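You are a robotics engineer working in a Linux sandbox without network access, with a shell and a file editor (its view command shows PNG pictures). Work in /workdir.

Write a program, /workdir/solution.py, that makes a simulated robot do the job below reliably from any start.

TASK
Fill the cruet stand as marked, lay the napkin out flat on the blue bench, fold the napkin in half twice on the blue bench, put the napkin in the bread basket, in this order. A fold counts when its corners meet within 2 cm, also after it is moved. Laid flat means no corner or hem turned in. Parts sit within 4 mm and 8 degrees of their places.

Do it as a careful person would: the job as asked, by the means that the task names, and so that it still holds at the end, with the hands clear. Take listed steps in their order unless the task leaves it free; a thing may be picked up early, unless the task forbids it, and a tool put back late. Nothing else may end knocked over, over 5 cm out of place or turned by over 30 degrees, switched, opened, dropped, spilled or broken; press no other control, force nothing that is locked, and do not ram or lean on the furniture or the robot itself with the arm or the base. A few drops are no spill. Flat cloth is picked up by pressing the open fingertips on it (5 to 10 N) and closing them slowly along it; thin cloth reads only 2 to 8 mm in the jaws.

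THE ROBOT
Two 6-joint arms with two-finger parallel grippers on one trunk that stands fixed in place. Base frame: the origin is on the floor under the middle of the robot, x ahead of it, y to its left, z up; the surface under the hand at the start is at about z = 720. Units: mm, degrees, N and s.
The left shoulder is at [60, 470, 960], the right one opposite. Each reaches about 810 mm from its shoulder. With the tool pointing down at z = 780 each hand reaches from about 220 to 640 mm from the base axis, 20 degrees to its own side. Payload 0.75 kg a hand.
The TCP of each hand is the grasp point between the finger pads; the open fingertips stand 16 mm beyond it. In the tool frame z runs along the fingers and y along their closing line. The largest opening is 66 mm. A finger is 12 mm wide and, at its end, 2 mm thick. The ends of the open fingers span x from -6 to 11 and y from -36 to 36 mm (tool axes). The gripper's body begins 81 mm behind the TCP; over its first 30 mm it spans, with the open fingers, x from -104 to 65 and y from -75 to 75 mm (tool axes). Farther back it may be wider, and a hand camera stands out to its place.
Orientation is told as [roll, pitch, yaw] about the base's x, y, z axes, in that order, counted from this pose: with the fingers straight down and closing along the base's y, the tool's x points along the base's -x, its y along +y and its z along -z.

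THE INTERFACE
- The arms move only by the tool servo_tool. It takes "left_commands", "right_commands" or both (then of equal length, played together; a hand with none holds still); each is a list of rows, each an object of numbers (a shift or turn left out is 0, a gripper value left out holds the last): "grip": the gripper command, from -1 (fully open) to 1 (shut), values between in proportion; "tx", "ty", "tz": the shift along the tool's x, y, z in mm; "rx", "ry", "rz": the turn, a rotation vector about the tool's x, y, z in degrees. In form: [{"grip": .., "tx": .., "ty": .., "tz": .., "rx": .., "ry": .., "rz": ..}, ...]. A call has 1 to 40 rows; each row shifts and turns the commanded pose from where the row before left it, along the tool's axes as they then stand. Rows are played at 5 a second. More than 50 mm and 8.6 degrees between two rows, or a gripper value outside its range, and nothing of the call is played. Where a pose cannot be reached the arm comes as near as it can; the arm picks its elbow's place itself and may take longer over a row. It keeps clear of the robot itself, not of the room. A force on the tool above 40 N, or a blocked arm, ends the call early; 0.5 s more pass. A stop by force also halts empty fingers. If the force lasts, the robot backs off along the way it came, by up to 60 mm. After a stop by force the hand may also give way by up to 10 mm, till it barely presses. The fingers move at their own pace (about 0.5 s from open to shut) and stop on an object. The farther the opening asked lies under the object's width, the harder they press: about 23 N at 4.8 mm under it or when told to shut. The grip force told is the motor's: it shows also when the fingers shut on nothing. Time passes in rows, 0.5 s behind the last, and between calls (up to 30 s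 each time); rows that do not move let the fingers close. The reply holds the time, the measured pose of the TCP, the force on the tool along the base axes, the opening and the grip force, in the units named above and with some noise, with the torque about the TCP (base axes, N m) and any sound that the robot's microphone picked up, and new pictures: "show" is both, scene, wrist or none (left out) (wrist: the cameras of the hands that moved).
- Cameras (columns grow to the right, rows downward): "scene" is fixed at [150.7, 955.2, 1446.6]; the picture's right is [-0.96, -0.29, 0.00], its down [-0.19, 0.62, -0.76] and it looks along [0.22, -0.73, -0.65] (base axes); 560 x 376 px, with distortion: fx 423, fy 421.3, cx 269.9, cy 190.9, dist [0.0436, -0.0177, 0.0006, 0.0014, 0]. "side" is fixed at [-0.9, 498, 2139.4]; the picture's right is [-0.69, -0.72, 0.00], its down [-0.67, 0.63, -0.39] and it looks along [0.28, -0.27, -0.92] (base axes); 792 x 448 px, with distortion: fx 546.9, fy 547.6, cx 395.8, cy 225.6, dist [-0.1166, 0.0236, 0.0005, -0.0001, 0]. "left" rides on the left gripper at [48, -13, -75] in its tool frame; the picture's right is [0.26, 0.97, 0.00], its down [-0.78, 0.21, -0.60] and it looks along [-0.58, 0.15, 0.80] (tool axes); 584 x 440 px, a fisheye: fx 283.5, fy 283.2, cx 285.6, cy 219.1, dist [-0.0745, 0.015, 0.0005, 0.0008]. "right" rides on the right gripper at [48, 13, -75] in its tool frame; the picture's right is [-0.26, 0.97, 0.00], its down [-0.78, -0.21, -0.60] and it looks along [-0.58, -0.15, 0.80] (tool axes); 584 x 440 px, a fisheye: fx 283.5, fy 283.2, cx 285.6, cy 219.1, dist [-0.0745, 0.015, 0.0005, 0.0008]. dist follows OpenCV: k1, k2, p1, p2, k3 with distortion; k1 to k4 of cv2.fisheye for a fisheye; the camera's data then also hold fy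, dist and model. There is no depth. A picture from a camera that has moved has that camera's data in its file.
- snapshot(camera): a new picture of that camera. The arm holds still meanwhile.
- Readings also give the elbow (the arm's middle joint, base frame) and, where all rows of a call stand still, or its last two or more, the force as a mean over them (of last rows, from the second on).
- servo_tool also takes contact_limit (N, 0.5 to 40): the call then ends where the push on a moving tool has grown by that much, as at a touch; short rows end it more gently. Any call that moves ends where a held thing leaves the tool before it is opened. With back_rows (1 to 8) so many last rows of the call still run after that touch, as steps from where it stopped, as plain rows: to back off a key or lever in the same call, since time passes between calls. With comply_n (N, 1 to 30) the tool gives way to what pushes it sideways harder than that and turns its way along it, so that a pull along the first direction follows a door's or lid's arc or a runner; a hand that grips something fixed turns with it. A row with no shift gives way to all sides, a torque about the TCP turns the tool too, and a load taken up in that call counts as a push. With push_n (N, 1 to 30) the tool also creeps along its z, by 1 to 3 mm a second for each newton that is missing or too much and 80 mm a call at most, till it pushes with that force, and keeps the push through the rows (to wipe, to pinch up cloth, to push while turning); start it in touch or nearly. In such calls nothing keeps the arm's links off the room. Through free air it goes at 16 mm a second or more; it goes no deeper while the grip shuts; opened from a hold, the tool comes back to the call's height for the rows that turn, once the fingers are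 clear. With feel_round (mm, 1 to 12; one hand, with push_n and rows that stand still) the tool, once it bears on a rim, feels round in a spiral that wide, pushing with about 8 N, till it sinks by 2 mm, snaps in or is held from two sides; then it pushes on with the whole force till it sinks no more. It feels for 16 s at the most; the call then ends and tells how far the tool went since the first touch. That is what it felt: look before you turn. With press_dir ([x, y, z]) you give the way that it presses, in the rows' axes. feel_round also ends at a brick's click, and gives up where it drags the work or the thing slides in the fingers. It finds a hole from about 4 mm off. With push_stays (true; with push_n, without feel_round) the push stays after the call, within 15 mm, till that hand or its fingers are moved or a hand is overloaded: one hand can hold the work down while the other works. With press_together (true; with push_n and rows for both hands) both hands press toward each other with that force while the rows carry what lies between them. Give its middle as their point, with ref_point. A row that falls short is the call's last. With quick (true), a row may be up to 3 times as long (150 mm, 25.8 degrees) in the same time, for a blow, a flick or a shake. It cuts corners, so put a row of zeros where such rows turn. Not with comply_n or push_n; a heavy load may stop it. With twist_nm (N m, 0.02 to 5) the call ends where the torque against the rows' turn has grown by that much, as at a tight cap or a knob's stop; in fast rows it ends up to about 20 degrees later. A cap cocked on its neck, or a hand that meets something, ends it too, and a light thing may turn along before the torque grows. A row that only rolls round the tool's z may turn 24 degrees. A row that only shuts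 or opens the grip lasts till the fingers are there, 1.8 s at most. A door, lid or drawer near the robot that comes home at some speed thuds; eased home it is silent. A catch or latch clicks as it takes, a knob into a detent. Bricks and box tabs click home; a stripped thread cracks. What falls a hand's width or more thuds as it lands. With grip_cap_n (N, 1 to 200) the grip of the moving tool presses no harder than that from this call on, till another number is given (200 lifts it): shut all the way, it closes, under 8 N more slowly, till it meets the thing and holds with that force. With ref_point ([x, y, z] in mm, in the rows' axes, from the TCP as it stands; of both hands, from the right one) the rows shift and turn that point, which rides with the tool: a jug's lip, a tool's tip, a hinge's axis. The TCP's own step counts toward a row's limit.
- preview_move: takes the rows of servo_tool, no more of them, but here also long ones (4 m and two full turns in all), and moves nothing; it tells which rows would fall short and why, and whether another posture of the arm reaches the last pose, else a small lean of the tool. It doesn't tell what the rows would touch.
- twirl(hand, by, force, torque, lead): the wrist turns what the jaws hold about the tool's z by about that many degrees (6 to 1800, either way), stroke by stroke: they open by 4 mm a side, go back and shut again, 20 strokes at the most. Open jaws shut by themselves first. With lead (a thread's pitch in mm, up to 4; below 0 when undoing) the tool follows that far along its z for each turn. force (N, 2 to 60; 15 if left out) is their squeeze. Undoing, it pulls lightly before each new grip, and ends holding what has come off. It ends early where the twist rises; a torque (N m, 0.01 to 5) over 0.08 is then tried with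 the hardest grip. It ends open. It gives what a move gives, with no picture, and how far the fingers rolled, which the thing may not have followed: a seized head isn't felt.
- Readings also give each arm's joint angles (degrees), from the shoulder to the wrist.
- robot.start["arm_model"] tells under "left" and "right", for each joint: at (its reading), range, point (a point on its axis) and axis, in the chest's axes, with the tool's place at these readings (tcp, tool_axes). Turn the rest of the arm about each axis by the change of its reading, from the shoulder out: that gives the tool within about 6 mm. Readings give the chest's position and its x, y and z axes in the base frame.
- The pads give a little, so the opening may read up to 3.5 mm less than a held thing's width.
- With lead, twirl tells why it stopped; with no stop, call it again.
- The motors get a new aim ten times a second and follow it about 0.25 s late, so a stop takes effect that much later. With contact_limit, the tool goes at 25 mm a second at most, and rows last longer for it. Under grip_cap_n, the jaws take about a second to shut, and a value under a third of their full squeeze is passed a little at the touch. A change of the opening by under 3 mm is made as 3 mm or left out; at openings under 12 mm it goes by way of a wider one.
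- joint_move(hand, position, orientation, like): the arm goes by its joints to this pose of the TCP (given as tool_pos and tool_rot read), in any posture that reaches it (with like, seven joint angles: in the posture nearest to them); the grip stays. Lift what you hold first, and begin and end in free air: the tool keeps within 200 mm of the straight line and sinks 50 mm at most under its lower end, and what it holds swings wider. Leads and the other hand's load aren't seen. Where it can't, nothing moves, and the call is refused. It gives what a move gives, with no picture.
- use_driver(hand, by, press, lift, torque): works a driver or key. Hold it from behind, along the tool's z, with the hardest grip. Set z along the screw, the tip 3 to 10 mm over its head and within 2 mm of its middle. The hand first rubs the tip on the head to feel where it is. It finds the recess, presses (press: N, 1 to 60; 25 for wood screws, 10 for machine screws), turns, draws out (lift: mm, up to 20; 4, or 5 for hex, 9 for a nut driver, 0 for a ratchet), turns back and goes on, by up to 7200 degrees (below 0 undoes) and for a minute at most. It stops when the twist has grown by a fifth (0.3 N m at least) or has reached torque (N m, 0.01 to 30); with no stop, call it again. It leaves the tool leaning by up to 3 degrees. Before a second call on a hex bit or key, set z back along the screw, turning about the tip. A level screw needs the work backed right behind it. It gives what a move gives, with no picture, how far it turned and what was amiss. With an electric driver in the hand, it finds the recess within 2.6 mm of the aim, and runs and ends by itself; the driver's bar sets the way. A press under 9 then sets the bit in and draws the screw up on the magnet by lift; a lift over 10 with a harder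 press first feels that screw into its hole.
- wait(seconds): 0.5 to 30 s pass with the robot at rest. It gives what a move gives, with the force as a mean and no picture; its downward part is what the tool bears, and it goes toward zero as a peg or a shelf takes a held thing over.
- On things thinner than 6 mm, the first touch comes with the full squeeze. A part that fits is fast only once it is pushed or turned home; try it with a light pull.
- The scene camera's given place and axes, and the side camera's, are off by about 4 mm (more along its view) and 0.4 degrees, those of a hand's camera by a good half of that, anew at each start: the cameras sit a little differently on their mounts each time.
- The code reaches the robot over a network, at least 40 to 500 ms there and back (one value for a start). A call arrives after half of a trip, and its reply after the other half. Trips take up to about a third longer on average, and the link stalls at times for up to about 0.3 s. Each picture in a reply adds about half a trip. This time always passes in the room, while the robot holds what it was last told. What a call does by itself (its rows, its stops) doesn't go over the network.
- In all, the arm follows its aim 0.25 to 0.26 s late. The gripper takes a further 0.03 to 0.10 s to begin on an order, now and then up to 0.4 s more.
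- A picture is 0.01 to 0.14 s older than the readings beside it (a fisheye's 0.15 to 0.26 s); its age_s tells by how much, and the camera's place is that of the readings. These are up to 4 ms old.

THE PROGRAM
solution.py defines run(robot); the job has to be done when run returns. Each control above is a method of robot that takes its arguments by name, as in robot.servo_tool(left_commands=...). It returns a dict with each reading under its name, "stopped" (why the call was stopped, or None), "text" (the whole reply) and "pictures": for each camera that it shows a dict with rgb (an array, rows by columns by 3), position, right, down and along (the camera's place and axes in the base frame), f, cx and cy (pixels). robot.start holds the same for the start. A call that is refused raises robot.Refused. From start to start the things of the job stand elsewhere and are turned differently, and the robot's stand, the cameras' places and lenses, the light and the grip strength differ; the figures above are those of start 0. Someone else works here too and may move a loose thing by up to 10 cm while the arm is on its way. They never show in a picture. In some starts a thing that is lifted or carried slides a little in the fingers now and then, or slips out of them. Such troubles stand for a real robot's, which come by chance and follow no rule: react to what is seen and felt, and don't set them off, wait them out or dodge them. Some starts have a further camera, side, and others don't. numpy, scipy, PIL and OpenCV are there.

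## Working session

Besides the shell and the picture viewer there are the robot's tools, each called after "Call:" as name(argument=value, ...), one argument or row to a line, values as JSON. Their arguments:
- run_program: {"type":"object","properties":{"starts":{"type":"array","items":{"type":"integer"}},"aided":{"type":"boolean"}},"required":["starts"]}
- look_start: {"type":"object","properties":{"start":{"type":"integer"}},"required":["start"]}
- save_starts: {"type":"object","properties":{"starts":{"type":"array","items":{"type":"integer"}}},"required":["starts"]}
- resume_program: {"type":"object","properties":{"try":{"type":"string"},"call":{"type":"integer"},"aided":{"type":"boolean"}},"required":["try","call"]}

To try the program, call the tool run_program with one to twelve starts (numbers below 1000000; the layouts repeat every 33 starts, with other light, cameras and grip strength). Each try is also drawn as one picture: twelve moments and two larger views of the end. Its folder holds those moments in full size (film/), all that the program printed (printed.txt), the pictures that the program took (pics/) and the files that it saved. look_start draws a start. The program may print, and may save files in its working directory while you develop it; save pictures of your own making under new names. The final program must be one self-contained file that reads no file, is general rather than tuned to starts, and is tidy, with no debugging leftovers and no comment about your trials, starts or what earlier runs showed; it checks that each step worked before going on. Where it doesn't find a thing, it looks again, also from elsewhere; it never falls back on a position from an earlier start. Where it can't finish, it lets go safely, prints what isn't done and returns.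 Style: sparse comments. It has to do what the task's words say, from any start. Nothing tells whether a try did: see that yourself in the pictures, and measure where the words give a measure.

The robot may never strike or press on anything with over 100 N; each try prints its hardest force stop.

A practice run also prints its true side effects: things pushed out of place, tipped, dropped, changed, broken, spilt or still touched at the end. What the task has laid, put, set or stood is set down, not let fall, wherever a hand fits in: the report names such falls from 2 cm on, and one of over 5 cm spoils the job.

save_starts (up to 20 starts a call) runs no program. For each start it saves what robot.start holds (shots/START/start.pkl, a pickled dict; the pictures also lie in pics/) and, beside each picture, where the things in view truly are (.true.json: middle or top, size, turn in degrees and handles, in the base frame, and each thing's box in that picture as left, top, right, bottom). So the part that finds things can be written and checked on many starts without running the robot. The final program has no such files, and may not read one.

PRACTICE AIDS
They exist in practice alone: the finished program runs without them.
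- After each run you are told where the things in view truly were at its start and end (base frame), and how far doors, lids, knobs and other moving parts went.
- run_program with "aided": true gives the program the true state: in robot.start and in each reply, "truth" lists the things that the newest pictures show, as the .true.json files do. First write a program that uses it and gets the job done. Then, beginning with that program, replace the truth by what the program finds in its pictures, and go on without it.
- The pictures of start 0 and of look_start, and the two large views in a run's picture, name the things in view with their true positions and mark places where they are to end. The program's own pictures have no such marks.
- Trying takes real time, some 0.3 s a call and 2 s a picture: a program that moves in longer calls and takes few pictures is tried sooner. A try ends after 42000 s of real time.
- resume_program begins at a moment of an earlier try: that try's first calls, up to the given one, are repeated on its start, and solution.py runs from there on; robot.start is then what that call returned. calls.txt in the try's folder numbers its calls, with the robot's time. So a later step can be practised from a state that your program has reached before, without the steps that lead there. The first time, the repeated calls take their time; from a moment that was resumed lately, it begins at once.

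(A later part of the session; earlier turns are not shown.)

Call:
run_program(
  starts=[81,82,83,84,85,86,87,88,89,90],
)

```text
start 81: the program ran to its end; ended at 1733 s after 1106 calls; force stops 1, the hardest at 44 N; side effects: none; picture: runs/161_start81/film.png
truly, at the start (base frame, mm): cruet stand middle [408.0, 429.0, 798.0], turned -83.0 degrees; oil flask middle [728.0, 411.0, 783.0], turned -150.0 degrees; vinegar flask middle [680.0, 314.0, 783.0], turned 59.0 degrees; salt shaker middle [608.0, 435.0, 752.0], turned 113.0 degrees; pepper shaker middle [551.0, 345.0, 752.0], turned 177.0 degrees; toothpick pot middle [595.0, 227.0, 753.0], turned -38.0 degrees; napkin middle [471.0, 75.0, 741.0], its own corners [[407.0, 104.0, 721.0], [454.0, -13.0, 723.0], [543.0, 118.0, 738.0], [501.0, 200.0, 721.0]], 20% lying open; blue bench top [490.0, 110.0, 720.0], turned -90.0 degrees; bread basket top [405.0, -210.0, 726.0], turned -90.0 degrees; bread basket middle [405.0, -210.0, 735.0], turned -90.0 degrees
truly, at the end (base frame, mm): cruet stand middle [406.0, 432.0, 798.0], turned -83.0 degrees; oil flask middle [429.0, 478.0, 791.0], turned 75.0 degrees; vinegar flask middle [439.0, 391.0, 791.0], turned -124.0 degrees; salt shaker middle [363.0, 482.0, 760.0], turned -124.0 degrees; pepper shaker middle [377.0, 373.0, 760.0], turned 159.0 degrees; toothpick pot middle [370.0, 427.0, 761.0], turned -61.0 degrees; napkin middle [408.0, -213.0, 729.0], its own corners [[489.0, -140.0, 733.0], [484.0, -132.0, 729.0], [489.0, -132.0, 727.0], [487.0, -134.0, 727.0]], 25% lying open; blue bench top [490.0, 110.0, 720.0], turned -90.0 degrees; bread basket top [405.0, -209.0, 726.0], turned -90.0 degrees
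The cruet stand is filled and the folded napkin is in the bread basket.

start 82: the program ran to its end; ended at 1148 s after 690 calls; force stops 0; side effects: none; picture: runs/161_start82/film.png
truly, at the start (base frame, mm): cruet stand middle [263.0, 351.0, 798.0], turned -110.0 degrees; oil flask middle [492.0, 316.0, 783.0], turned 57.0 degrees; vinegar flask middle [550.0, 221.0, 783.0], turned -1.0 degrees; salt shaker middle [497.0, 452.0, 752.0], turned 175.0 degrees; pepper shaker middle [315.0, 209.0, 752.0], turned -6.0 degrees; toothpick pot middle [401.0, 462.0, 753.0], turned 143.0 degrees; napkin middle [379.0, -38.0, 740.0], its own corners [[318.0, -31.0, 721.0], [433.0, -109.0, 721.0], [448.0, 11.0, 721.0], [306.0, 67.0, 721.0]], 20% lying open; blue bench top [390.0, 10.0, 720.0], turned -90.0 degrees; bread basket top [305.0, -310.0, 726.0], turned -90.0 degrees; bread basket middle [305.0, -310.0, 735.0], turned -90.0 degrees
truly, at the end (base frame, mm): cruet stand middle [294.0, 352.0, 798.0], turned -110.0 degrees; oil flask middle [334.0, 383.0, 791.0], turned 9.0 degrees; vinegar flask middle [305.0, 303.0, 791.0], turned 54.0 degrees; salt shaker middle [278.0, 417.0, 760.0], turned 133.0 degrees; pepper shaker middle [240.0, 312.0, 760.0], turned 113.0 degrees; toothpick pot middle [259.0, 364.0, 761.0], turned 122.0 degrees; napkin middle [295.0, -313.0, 729.0], its own corners [[371.0, -229.0, 730.0], [369.0, -230.0, 729.0], [369.0, -232.0, 728.0], [371.0, -230.0, 727.0]], 26% lying open; blue bench top [390.0, 10.0, 720.0], turned -90.0 degrees; bread basket top [302.0, -310.0, 726.0], turned -89.0 degrees; bread basket middle [302.0, -310.0, 735.0], turned -89.0 degrees
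The cruet stand is filled and the folded napkin is in the bread basket.

start 83: the program ran to its end; ended at 1671 s after 1103 calls; force stops 0; side effects: none; picture: runs/161_start83/film.png
truly, at the start (base frame, mm): cruet stand middle [279.0, 288.0, 798.0], turned -88.0 degrees; oil flask middle [612.0, 304.0, 783.0], turned -64.0 degrees; vinegar flask middle [606.0, 193.0, 783.0], turned 100.0 degrees; salt shaker middle [554.0, 53.0, 752.0], turned 47.0 degrees; pepper shaker middle [416.0, 221.0, 752.0], turned -60.0 degrees; toothpick pot middle [427.0, 343.0, 753.0], turned -135.0 degrees; napkin middle [313.0, -20.0, 739.0], its own corners [[252.0, -13.0, 739.0], [315.0, -109.0, 722.0], [324.0, 37.0, 755.0], [282.0, 104.0, 721.0]], 21% lying open; blue bench top [440.0, -40.0, 720.0], turned -90.0 degrees; bread basket top [355.0, -360.0, 726.0], turned -90.0 degrees; bread basket middle [355.0, -360.0, 735.0], turned -90.0 degrees
truly, at the end (base frame, mm): cruet stand middle [304.0, 291.0, 798.0], turned -89.0 degrees; oil flask middle [330.0, 336.0, 791.0], turned -116.0 degrees; vinegar flask middle [332.0, 248.0, 791.0], turned 177.0 degrees; salt shaker middle [266.0, 347.0, 760.0], turned 14.0 degrees; pepper shaker middle [268.0, 235.0, 760.0], turned 85.0 degrees; toothpick pot middle [267.0, 292.0, 761.0], turned -18.0 degrees; napkin middle [356.0, -363.0, 730.0], its own corners [[432.0, -283.0, 728.0], [432.0, -288.0, 727.0], [429.0, -284.0, 729.0], [438.0, -286.0, 728.0]], 25% lying open; blue bench top [440.0, -40.0, 720.0], turned -90.0 degrees; bread basket top [351.0, -358.0, 726.0], turned -88.0 degrees; bread basket middle [351.0, -358.0, 735.0], turned -88.0 degrees
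The cruet stand is filled and the folded napkin is in the bread basket.

start 84: the program ran to its end; ended at 1654 s after 1160 calls; force stops 0; side effects: none; picture: runs/161_start84/film.png
truly, at the start (base frame, mm): cruet stand middle [265.0, 287.0, 798.0], turned -87.0 degrees; oil flask middle [522.0, 335.0, 783.0], turned 62.0 degrees; vinegar flask middle [493.0, 237.0, 783.0], turned -177.0 degrees; salt shaker middle [444.0, 170.0, 752.0], turned -171.0 degrees; pepper shaker middle [513.0, 140.0, 752.0], turned -89.0 degrees; toothpick pot middle [390.0, 169.0, 753.0], turned -101.0 degrees; napkin middle [339.0, -8.0, 741.0], its own corners [[276.0, 25.0, 721.0], [325.0, -95.0, 721.0], [352.0, -90.0, 774.0], [348.0, 137.0, 721.0]], 22% lying open; blue bench top [440.0, -40.0, 720.0], turned -90.0 degrees; bread basket top [355.0, -360.0, 726.0], turned -90.0 degrees; bread basket middle [355.0, -360.0, 735.0], turned -90.0 degrees
truly, at the end (base frame, mm): cruet stand middle [296.0, 291.0, 798.0], turned -87.0 degrees; oil flask middle [321.0, 336.0, 791.0], turned 43.0 degrees; vinegar flask middle [325.0, 250.0, 791.0], turned -101.0 degrees; salt shaker middle [256.0, 345.0, 760.0], turned 146.0 degrees; pepper shaker middle [263.0, 234.0, 760.0], turned 67.0 degrees; toothpick pot middle [259.0, 289.0, 761.0], turned -120.0 degrees; napkin middle [352.0, -363.0, 729.0], its own corners [[424.0, -282.0, 738.0], [429.0, -280.0, 727.0], [424.0, -281.0, 727.0], [429.0, -287.0, 741.0]], 26% lying open; blue bench top [440.0, -40.0, 720.0], turned -90.0 degrees; bread basket top [356.0, -359.0, 726.0], turned -90.0 degrees; bread basket middle [356.0, -359.0, 735.0], turned -90.0 degrees
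The cruet stand is filled and the folded napkin is in the bread basket.

start 85: the program ran to its end; ended at 1414 s after 960 calls; force stops 0; side effects: none; picture: runs/161_start85/film.png
truly, at the start (base frame, mm): cruet stand middle [349.0, 347.0, 798.0], turned -80.0 degrees; oil flask middle [497.0, 317.0, 783.0], turned 88.0 degrees; vinegar flask middle [393.0, 496.0, 783.0], turned -89.0 degrees; salt shaker middle [644.0, 333.0, 752.0], turned 19.0 degrees; pepper shaker middle [484.0, 395.0, 752.0], turned 97.0 degrees; toothpick pot middle [613.0, 201.0, 753.0], turned -147.0 degrees; napkin middle [455.0, 41.0, 738.0], its own corners [[403.0, 72.0, 721.0], [436.0, -52.0, 721.0], [521.0, 89.0, 754.0], [468.0, 168.0, 721.0]], 22% lying open; blue bench top [440.0, 60.0, 720.0], turned -90.0 degrees; bread basket top [355.0, -260.0, 726.0], turned -90.0 degrees; bread basket middle [355.0, -260.0, 735.0], turned -90.0 degrees
truly, at the end (base frame, mm): cruet stand middle [348.0, 347.0, 798.0], turned -80.0 degrees; oil flask middle [367.0, 396.0, 791.0], turned -161.0 degrees; vinegar flask middle [524.0, 323.0, 783.0], turned -71.0 degrees; salt shaker middle [302.0, 397.0, 760.0], turned -21.0 degrees; pepper shaker middle [322.0, 287.0, 760.0], turned 122.0 degrees; toothpick pot middle [311.0, 342.0, 761.0], turned 61.0 degrees; napkin middle [453.0, 40.0, 734.0], its own corners [[403.0, 72.0, 721.0], [436.0, -53.0, 721.0], [519.0, 91.0, 737.0], [464.0, 170.0, 721.0]], 23% lying open; blue bench top [440.0, 60.0, 720.0], turned -90.0 degrees; bread basket top [355.0, -260.0, 726.0], turned -90.0 degrees; bread basket middle [355.0, -260.0, 735.0], turned -90.0 degrees
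Stopped: not in the cruet stand: vinegar flask. Not done: filling the cruet stand; making room on the bench; spreading and folding the napkin and putting it in the basket; putting the stand and the basket back.

start 86: the program ran to its end; ended at 1052 s after 809 calls; force stops 0; side effects: none; picture: runs/161_start86/film.png
truly, at the start (base frame, mm): cruet stand middle [289.0, 350.0, 798.0], turned 98.0 degrees; oil flask middle [360.0, 490.0, 783.0], turned -86.0 degrees; vinegar flask middle [530.0, 246.0, 783.0], turned -123.0 degrees; salt shaker middle [694.0, 393.0, 752.0], turned -141.0 degrees; pepper shaker middle [583.0, 477.0, 752.0], turned 135.0 degrees; toothpick pot middle [526.0, 394.0, 753.0], turned -72.0 degrees; napkin middle [440.0, 74.0, 741.0], its own corners [[372.0, 81.0, 721.0], [461.0, -18.0, 722.0], [467.0, 107.0, 757.0], [420.0, 201.0, 722.0]], 23% lying open; blue bench top [440.0, 60.0, 720.0], turned -90.0 degrees; bread basket top [355.0, -260.0, 726.0], turned -90.0 degrees; bread basket middle [355.0, -260.0, 735.0], turned -90.0 degrees
truly, at the end (base frame, mm): cruet stand middle [373.0, 345.0, 798.0], turned 98.0 degrees; oil flask middle [350.0, 297.0, 791.0], turned 15.0 degrees; vinegar flask middle [338.0, 383.0, 791.0], turned 175.0 degrees; salt shaker middle [417.0, 296.0, 760.0], turned -51.0 degrees; pepper shaker middle [401.0, 405.0, 760.0], turned 43.0 degrees; toothpick pot middle [409.0, 350.0, 761.0], turned 168.0 degrees; napkin middle [356.0, -262.0, 729.0], its own corners [[432.0, -186.0, 742.0], [433.0, -183.0, 728.0], [436.0, -182.0, 727.0], [435.0, -185.0, 727.0]], 26% lying open; blue bench top [440.0, 60.0, 720.0], turned -90.0 degrees; bread basket top [358.0,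 -259.0, 726.0], turned -91.0 degrees; bread basket middle [358.0, -259.0, 735.0], turned -91.0 degrees
The cruet stand is filled and the folded napkin is in the bread basket.

start 87: the program ran to its end; ended at 5787 s after 3449 calls; force stops 0; side effects: none; picture: runs/161_start87/film.png
truly, at the start (base frame, mm): cruet stand middle [289.0, 441.0, 798.0], turned -108.0 degrees; oil flask middle [505.0, 656.0, 783.0], turned -168.0 degrees; vinegar flask middle [484.0, 365.0, 783.0], turned 94.0 degrees; salt shaker middle [362.0, 605.0, 752.0], turned 120.0 degrees; pepper shaker middle [633.0, 440.0, 752.0], turned 163.0 degrees; toothpick pot middle [480.0, 454.0, 753.0], turned -8.0 degrees; napkin middle [388.0, 86.0, 742.0], its own corners [[332.0, 115.0, 721.0], [365.0, 0.0, 722.0], [460.0, 110.0, 757.0], [402.0, 195.0, 722.0]], 21% lying open; blue bench top [440.0, 160.0, 720.0], turned -90.0 degrees; bread basket top [355.0, -160.0, 726.0], turned -90.0 degrees; bread basket middle [355.0, -160.0, 735.0], turned -90.0 degrees
truly, at the end (base frame, mm): cruet stand middle [324.0, 442.0, 798.0], turned -108.0 degrees; oil flask middle [364.0, 475.0, 791.0], turned 100.0 degrees; vinegar flask middle [338.0, 392.0, 791.0], turned 142.0 degrees; salt shaker middle [306.0, 506.0, 760.0], turned 104.0 degrees; pepper shaker middle [272.0, 399.0, 760.0], turned -75.0 degrees; toothpick pot middle [289.0, 452.0, 761.0], turned -30.0 degrees; napkin middle [356.0, -173.0, 730.0], its own corners [[439.0, -95.0, 732.0], [430.0, -114.0, 727.0], [433.0, -93.0, 738.0], [430.0, -94.0, 737.0]], 25% lying open; blue bench top [440.0, 160.0, 720.0], turned -90.0 degrees; bread basket top [356.0, -169.0, 726.0], turned -91.0 degrees
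The cruet stand is filled and the folded napkin is in the bread basket.

start 88: the program ran to its end; ended at 1643 s after 1172 calls; force stops 0; side effects: none; picture: runs/161_start88/film.png
truly, at the start (base frame, mm): cruet stand middle [325.0, 454.0, 798.0], turned -77.0 degrees; oil flask middle [640.0, 503.0, 783.0], turned -10.0 degrees; vinegar flask middle [465.0, 436.0, 783.0], turned 59.0 degrees; salt shaker middle [573.0, 415.0, 752.0], turned -125.0 degrees; pepper shaker middle [656.0, 270.0, 752.0], turned -42.0 degrees; toothpick pot middle [508.0, 271.0, 753.0], turned -76.0 degrees; napkin middle [447.0, 136.0, 743.0], its own corners [[385.0, 169.0, 721.0], [441.0, 52.0, 721.0], [537.0, 51.0, 721.0], [415.0, 263.0, 721.0]], 24% lying open; blue bench top [490.0, 110.0, 720.0], turned -90.0 degrees; bread basket top [405.0, -210.0, 726.0], turned -90.0 degrees; bread basket middle [405.0, -210.0, 735.0], turned -90.0 degrees
truly, at the end (base frame, mm): cruet stand middle [323.0, 453.0, 798.0], turned -77.0 degrees; oil flask middle [340.0, 501.0, 791.0], turned -22.0 degrees; vinegar flask middle [361.0, 417.0, 791.0], turned 105.0 degrees; salt shaker middle [275.0, 499.0, 760.0], turned -166.0 degrees; pepper shaker middle [300.0, 391.0, 760.0], turned -1.0 degrees; toothpick pot middle [287.0, 446.0, 761.0], turned -4.0 degrees; napkin middle [406.0, -211.0, 729.0], its own corners [[487.0, -134.0, 733.0], [485.0, -133.0, 727.0], [483.0, -133.0, 728.0], [484.0, -133.0, 732.0]], 25% lying open; blue bench top [490.0, 110.0, 720.0], turned -90.0 degrees; bread basket top [407.0, -209.0, 726.0], turned -90.0 degrees
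The cruet stand is filled and the folded napkin is in the bread basket.

start 89: the program ran to its end; ended at 110 s after 73 calls; force stops 0; side effects: none; picture: runs/161_start89/film.png
truly, at the start (base frame, mm): cruet stand middle [240.0, 260.0, 798.0], turned -90.0 degrees; oil flask middle [394.0, 182.0, 783.0], turned -85.0 degrees; vinegar flask middle [578.0, 88.0, 783.0], turned -154.0 degrees; salt shaker middle [311.0, 137.0, 752.0], turned -176.0 degrees; pepper shaker middle [453.0, 267.0, 752.0], turned -155.0 degrees; toothpick pot middle [228.0, 380.0, 753.0], turned 179.0 degrees; napkin middle [264.0, -36.0, 740.0], its own corners [[205.0, -43.0, 721.0], [315.0, -115.0, 724.0], [262.0, -32.0, 775.0], [201.0, 74.0, 721.0]], 16% lying open; blue bench top [390.0, -40.0, 720.0], turned -90.0 degrees; bread basket top [305.0, -360.0, 726.0], turned -90.0 degrees; bread basket middle [305.0, -360.0, 735.0], turned -90.0 degrees
truly, at the end (base frame, mm): cruet stand middle [240.0, 260.0, 798.0], turned -90.0 degrees; oil flask middle [394.0, 182.0, 783.0], turned -85.0 degrees; vinegar flask middle [578.0, 88.0, 783.0], turned -154.0 degrees; salt shaker middle [311.0, 137.0, 752.0], turned -176.0 degrees; pepper shaker middle [453.0, 267.0, 752.0], turned -155.0 degrees; toothpick pot middle [228.0, 380.0, 753.0], turned 179.0 degrees; napkin middle [264.0, -36.0, 740.0], its own corners [[205.0, -43.0, 721.0], [315.0, -115.0, 724.0], [262.0, -32.0, 775.0], [201.0, 74.0, 721.0]], 16% lying open; blue bench top [390.0, -40.0, 720.0], turned -90.0 degrees; bread basket top [305.0, -360.0, 726.0], turned -90.0 degrees; bread basket middle [305.0, -360.0, 735.0], turned -90.0 degrees
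Stopped: the bread basket was not found. Not done: filling the cruet stand; making room on the bench; spreading and folding the napkin and putting it in the basket; putting the stand and the basket back.

start 90: the program ran to its end; ended at 4973 s after 3123 calls; force stops 0; side effects: none; picture: runs/161_start90/film.png
truly, at the start (base frame, mm): cruet stand middle [310.0, 429.0, 798.0], turned -79.0 degrees; oil flask middle [583.0, 368.0, 783.0], turned -14.0 degrees; vinegar flask middle [528.0, 151.0, 783.0], turned 104.0 degrees; salt shaker middle [390.0, 596.0, 752.0], turned -174.0 degrees; pepper shaker middle [608.0, 289.0, 752.0], turned -12.0 degrees; toothpick pot middle [489.0, 459.0, 753.0], turned 44.0 degrees; napkin middle [383.0, 70.0, 743.0], its own corners [[336.0, 69.0, 721.0], [389.0, -36.0, 723.0], [382.0, 27.0, 774.0], [378.0, 215.0, 721.0]], 21% lying open; blue bench top [390.0, 110.0, 720.0], turned -90.0 degrees; bread basket top [305.0, -210.0, 726.0], turned -90.0 degrees; bread basket middle [305.0, -210.0, 735.0], turned -90.0 degrees
truly, at the end (base frame, mm): cruet stand middle [310.0, 429.0, 798.0], turned -79.0 degrees; oil flask middle [327.0, 478.0, 791.0], turned -42.0 degrees; vinegar flask middle [345.0, 393.0, 791.0], turned -157.0 degrees; salt shaker middle [264.0, 476.0, 760.0], turned 117.0 degrees; pepper shaker middle [285.0, 367.0, 760.0], turned 22.0 degrees; toothpick pot middle [274.0, 422.0, 761.0], turned 73.0 degrees; napkin middle [405.0, 22.0, 726.0], its own corners [[477.0, 166.0, 727.0], [436.0, -119.0, 735.0], [244.0, -76.0, 721.0], [279.0, 162.0, 736.0]], 62% lying open; blue bench top [390.0, 110.0, 720.0], turned -90.0 degrees; bread basket top [307.0, -208.0, 726.0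], turned -90.0 degrees
Stopped: practice time is over. Not done: spreading and folding the napkin and putting it in the basket; putting the stand and the basket back.
```

```bash
cd /workdir/dev; cp final_solution.py ../solution.py; cp final_solution.py final_161.py; cp -r parts parts_161; for s in 81 82 83 84 85 86 87 88 90; do echo "== $s"; grep "mishap\|stopped\|stand_up\|roll\|JUDGE\|ruck" ../runs/161_start$s/out.txt | cut -c1-130 | head -50; done; echo; head -70 ../runs/161_start85/out.txt | cut -c1-100 | tr '\n' ';'; cat ../runs/161_start89/out.txt | grep File; cat parts/50_survey.py
```

```text
== 81
 120 stopped stopped in row 4 (left hand): the force on the tool passed its limit at 44 N (the readings are from after the stop); 
 120 mishap the left arm was stopped on its way: stopped in row 4 (left hand): the force on the tool passed its limit at 44 N (the
 171 stand_up
 187 roll
 206 stand_up
 316 stand_up
 381 stand_up
 462 stopped stopped in row 4 (left hand): the arm was blocked; the commanded pose is now the measured one
 462 mishap the left arm was stopped on its way: stopped in row 4 (left hand): the arm was blocked; the commanded pose is now the 
 513 stand_up
 580 stand_up
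 778 stand_up
 898 stand_up
 952 stand_up
1159 stopped stopped in row 13 (right hand): the held thing left the tool; the commanded pose is now the measured one
1159 mishap the napkin could not be carried
1336 stopped stopped in row 8 (right hand): the held thing left the tool; the commanded pose is now the measured one
1377 JUDGE [[0.0, 0.0], [4.7, 4.3], [1.0, 3.3], [0.0, 0.0]] 6.4 13.0
1493 JUDGE [[4.8, 2.0], [9.5, 6.4], [0.0, 0.0], [1.0, 3.3]] 11.5 14.5
1694 JUDGE [[0.0, 8.0], [4.7, 12.3], [0.0, 0.0], [1.0, 3.3]] 13.2 14.5
== 82
 758 JUDGE [[0.0, 0.0], [0.0, 0.0], [0.0, 2.0], [0.0, 0.0]] 2.0 13.0
 826 ruck
 925 JUDGE [[0.0, 0.0], [0.0, 0.0], [0.0, 0.0], [0.0, 2.0]] 2.0 14.5
1080 JUDGE [[0.0, 0.9], [0.0, 0.9], [0.0, 0.0], [0.0, 2.0]] 2.0 14.5
== 83
 615 stopped stopped in row 8 (left hand): the held thing left the tool; the commanded pose is now the measured one
 659 JUDGE [[0.0, 0.0], [1.0, 1.0], [1.1, 0.8], [0.6, 0.0]] 1.4 13.0
 774 JUDGE [[16.8, 2.2], [17.8, 3.2], [0.0, 1.0], [1.1, 1.7]] 18.0 14.5
 774 mishap the napkin's corners do not meet
1422 JUDGE [[0.0, 0.0], [1.5, 6.8], [2.2, 5.1], [0.7, 0.0]] 7.0 13.0
1534 JUDGE [[11.0, 0.2], [12.5, 7.1], [0.0, 4.1], [2.2, 9.2]] 12.8 15.5
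1620 JUDGE [[5.9, 0.0], [7.4, 6.8], [0.0, 4.1], [2.2, 9.2]] 10.0 15.5
== 84
 706 JUDGE [[0.0, 0.0], [1.0, 0.0], [0.0, 2.0], [0.0, 0.0]] 2.2 13.0
 816 JUDGE [[11.8, 1.5], [12.8, 1.5], [0.0, 2.0], [0.0, 4.0]] 13.0 14.5
1039 mishap the napkin is not in the basket
1343 JUDGE [[0.0, 0.0], [2.4, 3.8], [0.9, 2.8], [0.0, 0.0]] 4.5 13.0
1409 JUDGE [[0.0, 0.0], [4.7, 2.0], [1.9, 1.5], [0.0, 0.0]] 5.1 13.0
1516 JUDGE [[6.6, 5.4], [11.3, 0.0], [0.0, 4.9], [1.9, 6.4]] 12.3 15.5
1601 JUDGE [[0.3, 5.0], [5.1, 0.0], [0.0, 4.9], [1.9, 6.4]] 7.1 15.5
== 85
 127 stopped stopped in row 7 (left hand): the held thing left the tool; the commanded pose is now the measured one
 127 mishap a cruet slipped out of the hand
 162 stand_up
 310 stopped stopped in row 5 (left hand): the held thing left the tool; the commanded pose is now the measured one
 310 mishap a cruet slipped out of the hand
 400 stand_up
 489 stopped stopped in row 5 (left hand): the held thing left the tool; the commanded pose is now the measured one
 489 mishap a cruet slipped out of the hand
 525 stand_up
 548 roll
 571 stand_up
 617 stand_up
 820 stand_up
 913 mishap a cruet slipped out of the hand
1189 stand_up
== 86
 822 JUDGE [[0.0, 0.0], [0.0, 11.4], [0.0, 8.5], [0.0, 0.0]] 11.4 13.0
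 929 JUDGE [[6.0, 0.0], [6.0, 11.4], [0.0, 4.4], [0.0, 12.9]] 14.2 14.5
1015 JUDGE [[4.0, 1.0], [4.0, 12.4], [0.0, 4.4], [0.0, 12.9]] 12.6 14.5
== 87
 682 stopped stopped in row 14 (right hand): the held thing left the tool; the commanded pose is now the measured one
 682 mishap the napkin could not be carried
1085 JUDGE [[0.0, 0.0], [0.0, 4.0], [2.0, 3.2], [0.3, 0.0]] 4.0 13.0
1203 JUDGE [[23.9, 1.7], [23.9, 5.7], [0.0, 2.6], [2.0, 5.8]] 24.1 14.5
1203 mishap the napkin's corners do not meet
1273 stopped stopped in row 2 (left hand): the held thing left the tool; the commanded pose is now the measured one
2072 JUDGE [[0.0, 0.0], [1.0, 9.9], [2.0, 7.4], [0.1, 0.0]] 9.9 13.0
2191 JUDGE [[0.0, 0.0], [1.0, 9.9], [2.4, 2.1], [4.4, 9.5]] 10.4 15.5
2436 mishap the napkin is not in the basket
3086 JUDGE [[0.0, 0.0], [2.1, 0.0], [25.9, 12.2], [1.2, 0.0]] 28.6 13.0
3086 mishap the napkin's corners do not meet
3552 JUDGE [[0.0, 0.0], [24.6, 8.0], [2.1, 6.0], [0.4, 0.0]] 25.8 13.0
3552 mishap the napkin's corners do not meet
4103 JUDGE [[0.0, 0.0], [5.0, 12.6], [3.7, 9.4], [3.0, 0.0]] 13.5 13.0
4103 mishap the napkin's corners do not meet
4545 JUDGE [[0.0, 0.0], [0.0, 11.1], [0.3, 8.3], [1.1, 0.0]] 11.1 13.0
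4621 stopped stopped in row 1 (right hand): the held thing left the tool; the commanded pose is now the measured one
4621 mishap the napkin could not be carried
5092 JUDGE [[0.0, 0.0], [2.0, 13.3], [5.2, 10.0], [0.4, 0.0]] 13.5 13.0
5092 mishap the napkin's corners do not meet
5532 JUDGE [[0.0, 0.0], [0.3, 11.9], [2.3, 8.9], [0.6, 0.0]] 11.9 13.0
5651 JUDGE [[9.0, 0.0], [9.3, 11.9], [0.0, 3.3], [2.3, 12.2]] 13.9 17.0
5744 JUDGE [[8.8, 0.0], [9.1, 11.9], [0.0, 3.3], [2.3, 12.2]] 13.8 17.0
== 88
 123 stopped stopped in row 13 (left hand): the held thing left the tool; the commanded pose is now the measured one
 123 mishap a cruet slipped out of the hand
 793 JUDGE [[0.0, 0.0], [0.1, 13.0], [0.7, 9.7], [0.0, 0.0]] 13.0 13.0
 902 JUDGE [[6.4, 0.0], [6.5, 13.0], [0.0, 0.0], [0.7, 9.7]] 14.5 14.5
 986 JUDGE [[0.7, 4.1], [0.8, 17.0], [0.0, 0.0], [0.7, 9.7]] 17.0 14.5
 986 mishap the napkin's corners do not meet
1386 JUDGE [[0.0, 0.0], [0.0, 8.0], [0.0, 6.0], [0.0, 0.0]] 8.0 13.0
1439 ruck
1523 JUDGE [[2.1, 0.0], [2.1, 8.0], [0.0, 0.0], [0.0, 6.0]] 8.3 15.5
1606 JUDGE [[1.0, 0.1], [1.0, 8.1], [0.0, 0.0], [0.0, 6.0]] 8.1 15.5
== 90
 672 JUDGE [[0.0, 0.0], [0.0, 7.1], [1.0, 5.3], [0.0, 0.0]] 7.1 13.0
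 779 JUDGE [[5.9, 1.8], [5.9, 8.9], [0.0, 0.0], [1.0, 5.3]] 10.7 14.5
1010 mishap the napkin is not in the basket
1316 JUDGE [[0.0, 0.0], [0.0, 8.0], [18.4, 6.0], [0.0, 0.0]] 19.4 13.0
1316 mishap the napkin's corners do not meet
1671 stopped stopped in row 2 (left hand): the held thing left the tool; the commanded pose is now the measured one
1672 stopped stopped in row 2 (right hand): the held thing left the tool; the commanded pose is now the measured one
2128 JUDGE [[0.0, 0.0], [0.6, 4.9], [1.9, 3.7], [0.0, 0.0]] 5.0 13.0
2240 JUDGE [[12.4, 7.1], [13.1, 12.0], [1.1, 0.5], [3.0, 4.2]] 16.5 16.5
2240 mishap the napkin's corners do not meet
2609 JUDGE [[0.0, 0.0], [1.0, 1.1], [0.5, 9.8], [0.0, 0.0]] 9.9 13.0
2722 JUDGE [[15.8, 9.5], [16.8, 10.5], [0.0, 0.0], [0.5, 9.8]] 19.8 17.0
2722 mishap the napkin's corners do not meet
3018 JUDGE [[0.0, 0.0], [1.0, 1.1], [0.3, 1.1], [0.0, 0.0]] 1.5 13.0
3128 JUDGE [[9.8, 2.4], [10.8, 3.5], [0.0, 0.0], [0.3, 1.1]] 11.4 17.0
3360 mishap the napkin is not in the basket
3424 stopped stopped in row 10 (right hand): the held thing left the tool; the commanded pose is now the measured one
4057 JUDGE [[0.0, 0.0], [3.0, 0.2], [0.9, 9.6], [0.0, 0.0]] 9.6 13.0
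4168 JUDGE [[7.4, 19.5], [10.4, 19.7], [0.0, 0.0], [0.9, 9.6]] 22.3 17.0
4168 mishap the napkin's corners do not meet
4384 stopped stopped in row 3 (right hand): the held thing left the tool; the commanded pose is now the measured one
4384 mishap the napkin could not be carried

   0 begin 12:06;  98 search;  98 move oil flask; 127 stopped stopped in row 7 (left hand): the held thing left the tool; the commanded pose is now t; 127 mishap a cruet slipped out of the hand; 127 recover; 130 search; 162 stand_up; 241 move oil flask; 289 move vinegar flask; 310 stopped stopped in row 5 (left hand): the held thing left the tool; the commanded pose is now t; 310 mishap a cruet slipped out of the hand; 310 recover; 314 search; 346 move vinegar flask; 367 search; 400 stand_up; 417 move vinegar flask; 429 search; 462 move toothpick pot; 489 stopped stopped in row 5 (left hand): the held thing left the tool; the commanded pose is now t; 489 mishap a cruet slipped out of the hand; 489 recover; 492 search; 525 stand_up; 548 roll; 571 stand_up; 583 search; 617 stand_up; 679 move salt shaker; 690 search; 725 move salt shaker; 772 move pepper shaker; 820 stand_up; 833 search; 866 move vinegar flask; 913 mishap a cruet slipped out of the hand; 913 recover; 916 search; 949 move vinegar flask; 964 search; 997 move vinegar flask;1011 search;1045 move vinegar flask;1058 search;1092 move vinegar flask;1107 search;1141 move vinegar flask;1155 search;1189 stand_up;1263 move toothpick pot;1300 search;1333 search;1369 search;Traceback (most recent call last):;  File "solution.py", line 3186, in run;    job.attempt(step);    ~~~~~~~~~~~^^^^^^;  File "solution.py", line 3159, in attempt;    return step();  File "solution.py", line 3179, in <lambda>;    steps = {"filling the cruet stand": lambda: job.filler.fill(job.survey.begin()),;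                                                ~~~~~~~~~~~~~~~^^^^^^^^^^^^^^^^^^^^;  File "solution.py", line 1761, in fill;    raise Unfinished("not in the cruet stand: " + ", ".join(c.name for c in CRUETS if c not in room.;<run_path>.Unfinished: not in the cruet stand: vinegar flask;  File "solution.py", line 3186, in run
  File "solution.py", line 3159, in attempt
  File "solution.py", line 3179, in <lambda>
  File "solution.py", line 1230, in begin
  File "solution.py", line 1210, in see_basket


# ---------------------------------------------------------------- looking around

def camera_on_tool(arm):
    """The hand camera's place, and the middle of its free field of view, in the tool frame."""
    return np.array([48.0, -13.0 * arm.side, -75.0]), unit([-0.2, 0.05 * arm.side, 0.98])


def viewpoint(arm, target, yaw, slant, distance):
    """The pose from which the hand's camera sees the target along a ray that leans toward yaw."""
    place, ray = camera_on_tool(arm)
    angles = np.array([0.0, 11.5 - slant, yaw])
    return np.r_[np.asarray(target) - tool_axes(angles) @ (place + distance * ray), angles]


def aimed(arm, wrist, target, roll):
    """The pose with the wrist at this point and the camera on the target, rolled about its line of sight."""
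    place, axes = camera_on_tool(arm)[0] + [0, 0, arm.hand], TOOL_DOWN
    for _ in range(8):
        line = unit(target - wrist - axes @ place)
        yaw = heading((target - wrist)[:2])
        level = about_z(yaw) @ about_y(11.5 - np.degrees(np.arctan2(line[:2] @ toward(yaw), -line[2])))
        axes = turn(roll * line) @ level @ TOOL_DOWN
    return np.r_[wrist + arm.hand * axes[:, 2], tool_angles(axes)]


def in_reach(arm, poses, spare=8):
    return all(arm.posture(pose)[1] > spare for pose in np.atleast_2d(poses))


class Survey:
    """Finds the things and calibrates the arms on the stand."""

    def __init__(self, rig):
        self.rig, self.calibration = rig, Calibration(rig.arms)
        self.room = Room(self.calibration)

    def parking(self, arm):
        return np.array([380, arm.side * 520, 1080, 0, 0, 0.0])

    def go(self, arm, pose, width=None, floor=930):
        """To a pose by a way that leads over everything on the bench."""
        route = [pose]
        if arm.goal[2] < floor - 5:
            route.insert(0, within_reach(arm, raised(arm.goal, floor - arm.goal[2]), 3))
        if pose[2] < floor - 5:
            route.insert(-1, within_reach(arm, raised(pose, floor - pose[2]), 3))
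        self.rig.travel({arm: route}, 220, width and {arm: grip_for(width)})

    def park(self, arm):
        self.go(arm, self.parking(arm))

    def see(self, arm, pose):
        self.go(arm, pose, 66, 910)
        return self.rig.look(arm)

    def see_stand(self, view, around=None):
        around = self.room.stand if around is None else around
        sighting = sight_stand(view, around, self.room.hidden(view, stand=around))
        if sighting:
            self.calibration.add(sighting)
        return sighting

    def find_stand(self, around=None):
        left, around = self.rig.left, self.room.stand if around is None else around
        places = [(320, 330), (320, 130), (320, 530), (500, 330), (500, 130), (500, 530)]
        for x, y in ([] if around is None else [np.maximum(around[:2], (300, 0))]) + places:
            view = self.see(left, within_reach(left, viewpoint(left, [x, y, STAND_TOP], 0, 11.5 + (x - 320) / 12, 400)))
            if self.see_stand(view, around):
                return view
        raise Unfinished("the cruet stand was not found")

    def calibrate(self, arm, poses, wanted):
        """Sees the stand in several postures."""
        views, seen = [], 0
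        for pose in poses:
            if seen < wanted and in_reach(arm, pose, 8):
                views.append(self.see(arm, pose))
                seen += self.see_stand(views[-1]) is not None
        if seen < 4:
            raise Unfinished("the %s hand could not see the cruet stand" % arm.name)
        return views

    def middle(self):
        return on_stand(self.calibration.stand, np.zeros(3))

    def near_poses(self, arm):
        for yaw, slant, distance in [(80, 30, 300), (140, 15, 280), (20, 0, 270), (-60, 35, 320), (-120, 25, 300),
                                     (-170, 35, 380), (-90, 5, 270), (-30, 20, 300), (40, 20, 300)]:
            options = [viewpoint(arm, self.middle(), yaw, slant + more, distance + farther)
                       for farther in range(0, 301, 30) for more in (0, 8, 16, 24, -10)]
            yield from [pose for pose in options if in_reach(arm, pose, 15) and pose[2] > 915 and pose[0] > 215][:1]

    def far_poses(self, arm):
        for azimuth, radius, z, roll in [(62, 540, 1130, 0), (68, 560, 1080, 40), (52, 560, 1090, 30),
                                         (45, 550, 1080, -25), (55, 500, 1170, -45), (66, 560, 1070, -30),
                                         (66, 500, 1200, 20), (56, 570, 1060, 0), (60, 530, 1140, 45)]:
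            wrist = np.r_[arm.shoulder[:2] + radius * toward(azimuth), z]
            yield aimed(arm, wrist, self.middle(), roll)

    def overview(self, arm, target):
        line = target[:2] - arm.shoulder[:2]
        radius = np.clip(norm(line) - 200, 220, 510)
        wrist = arm.shoulder + np.r_[radius * unit(line), min(330, np.sqrt(580 ** 2 - radius ** 2))]
        aim = arm.shoulder[:2] + max(norm(line) - 50, radius + 30) * unit(line)
        return aimed(arm, wrist, at_height(aim, BENCH_Z), 0)

    def sweep(self, shift=0):
        """Pictures of the bench around the stand."""
        left, views = self.rig.left, []
        for x, across, yaw in [(400, 160, 30), (560, 130, 0), (620, -130, -15), (450, -170, -45)]:
            target = [x - shift / 2, self.room.stand[1] + across + np.sign(across) * shift, BENCH_Z]
            pose = viewpoint(left, target, yaw + shift / 4, 28, 400)
            views.append(self.see(left, within_reach(left, np.r_[max(pose[0], 290), pose[1:]])))
        return views

    def see_basket(self):
        right, room = self.rig.right, self.room
        views = []
        for target in ([] if room.basket is None else [room.basket[:2]]) + [
                np.array([x, room.stand[1] + across]) for x, across in ((380, -580), (420, -440), (360, -720))]:
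            views.append(self.see(right, self.overview(right, target)))
            found = find_basket(views[-2:], target)
            if found is not None:
                room.basket = found
                return views
        raise Unfinished("the bread basket was not found")

    def begin(self):
        """Calibrates both arms and finds the stand, the ledge and the basket; returns the left hand's pictures."""
        (left, right), room = self.rig.arms, self.room
        self.park(right)
        views = [self.find_stand()]
        views += self.calibrate(left, self.near_poses(left), 7)
        for _ in range(3):
            places = len(self.calibration.places)
            self.park(left)
            self.calibrate(right, self.far_poses(right), 6)
            self.park(right)
            views.append(self.find_stand())
            if len(self.calibration.places) == places:
                break
            self.calibration.forget(right)
        views = [view.update() for view in views]
        for shift in (0, 80):
            views += self.sweep(shift)
            room.ledge = room.ledge or find_ledge(views[-4:] + self.see_basket())
            if room.ledge:
                self.park(right)
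                return views
        raise Unfinished("the end of the bench was not found")


def within_reach(arm, pose, spare=10):
    """The pose, drawn toward the shoulder as far as needed."""
    inward = np.r_[unit(arm.shoulder[:2] - pose[:2]), np.zeros(4)]
    for back in range(0, 300, 10):
        if in_reach(arm, pose + back * inward, spare):
            return pose + back * inward
    return pose
```

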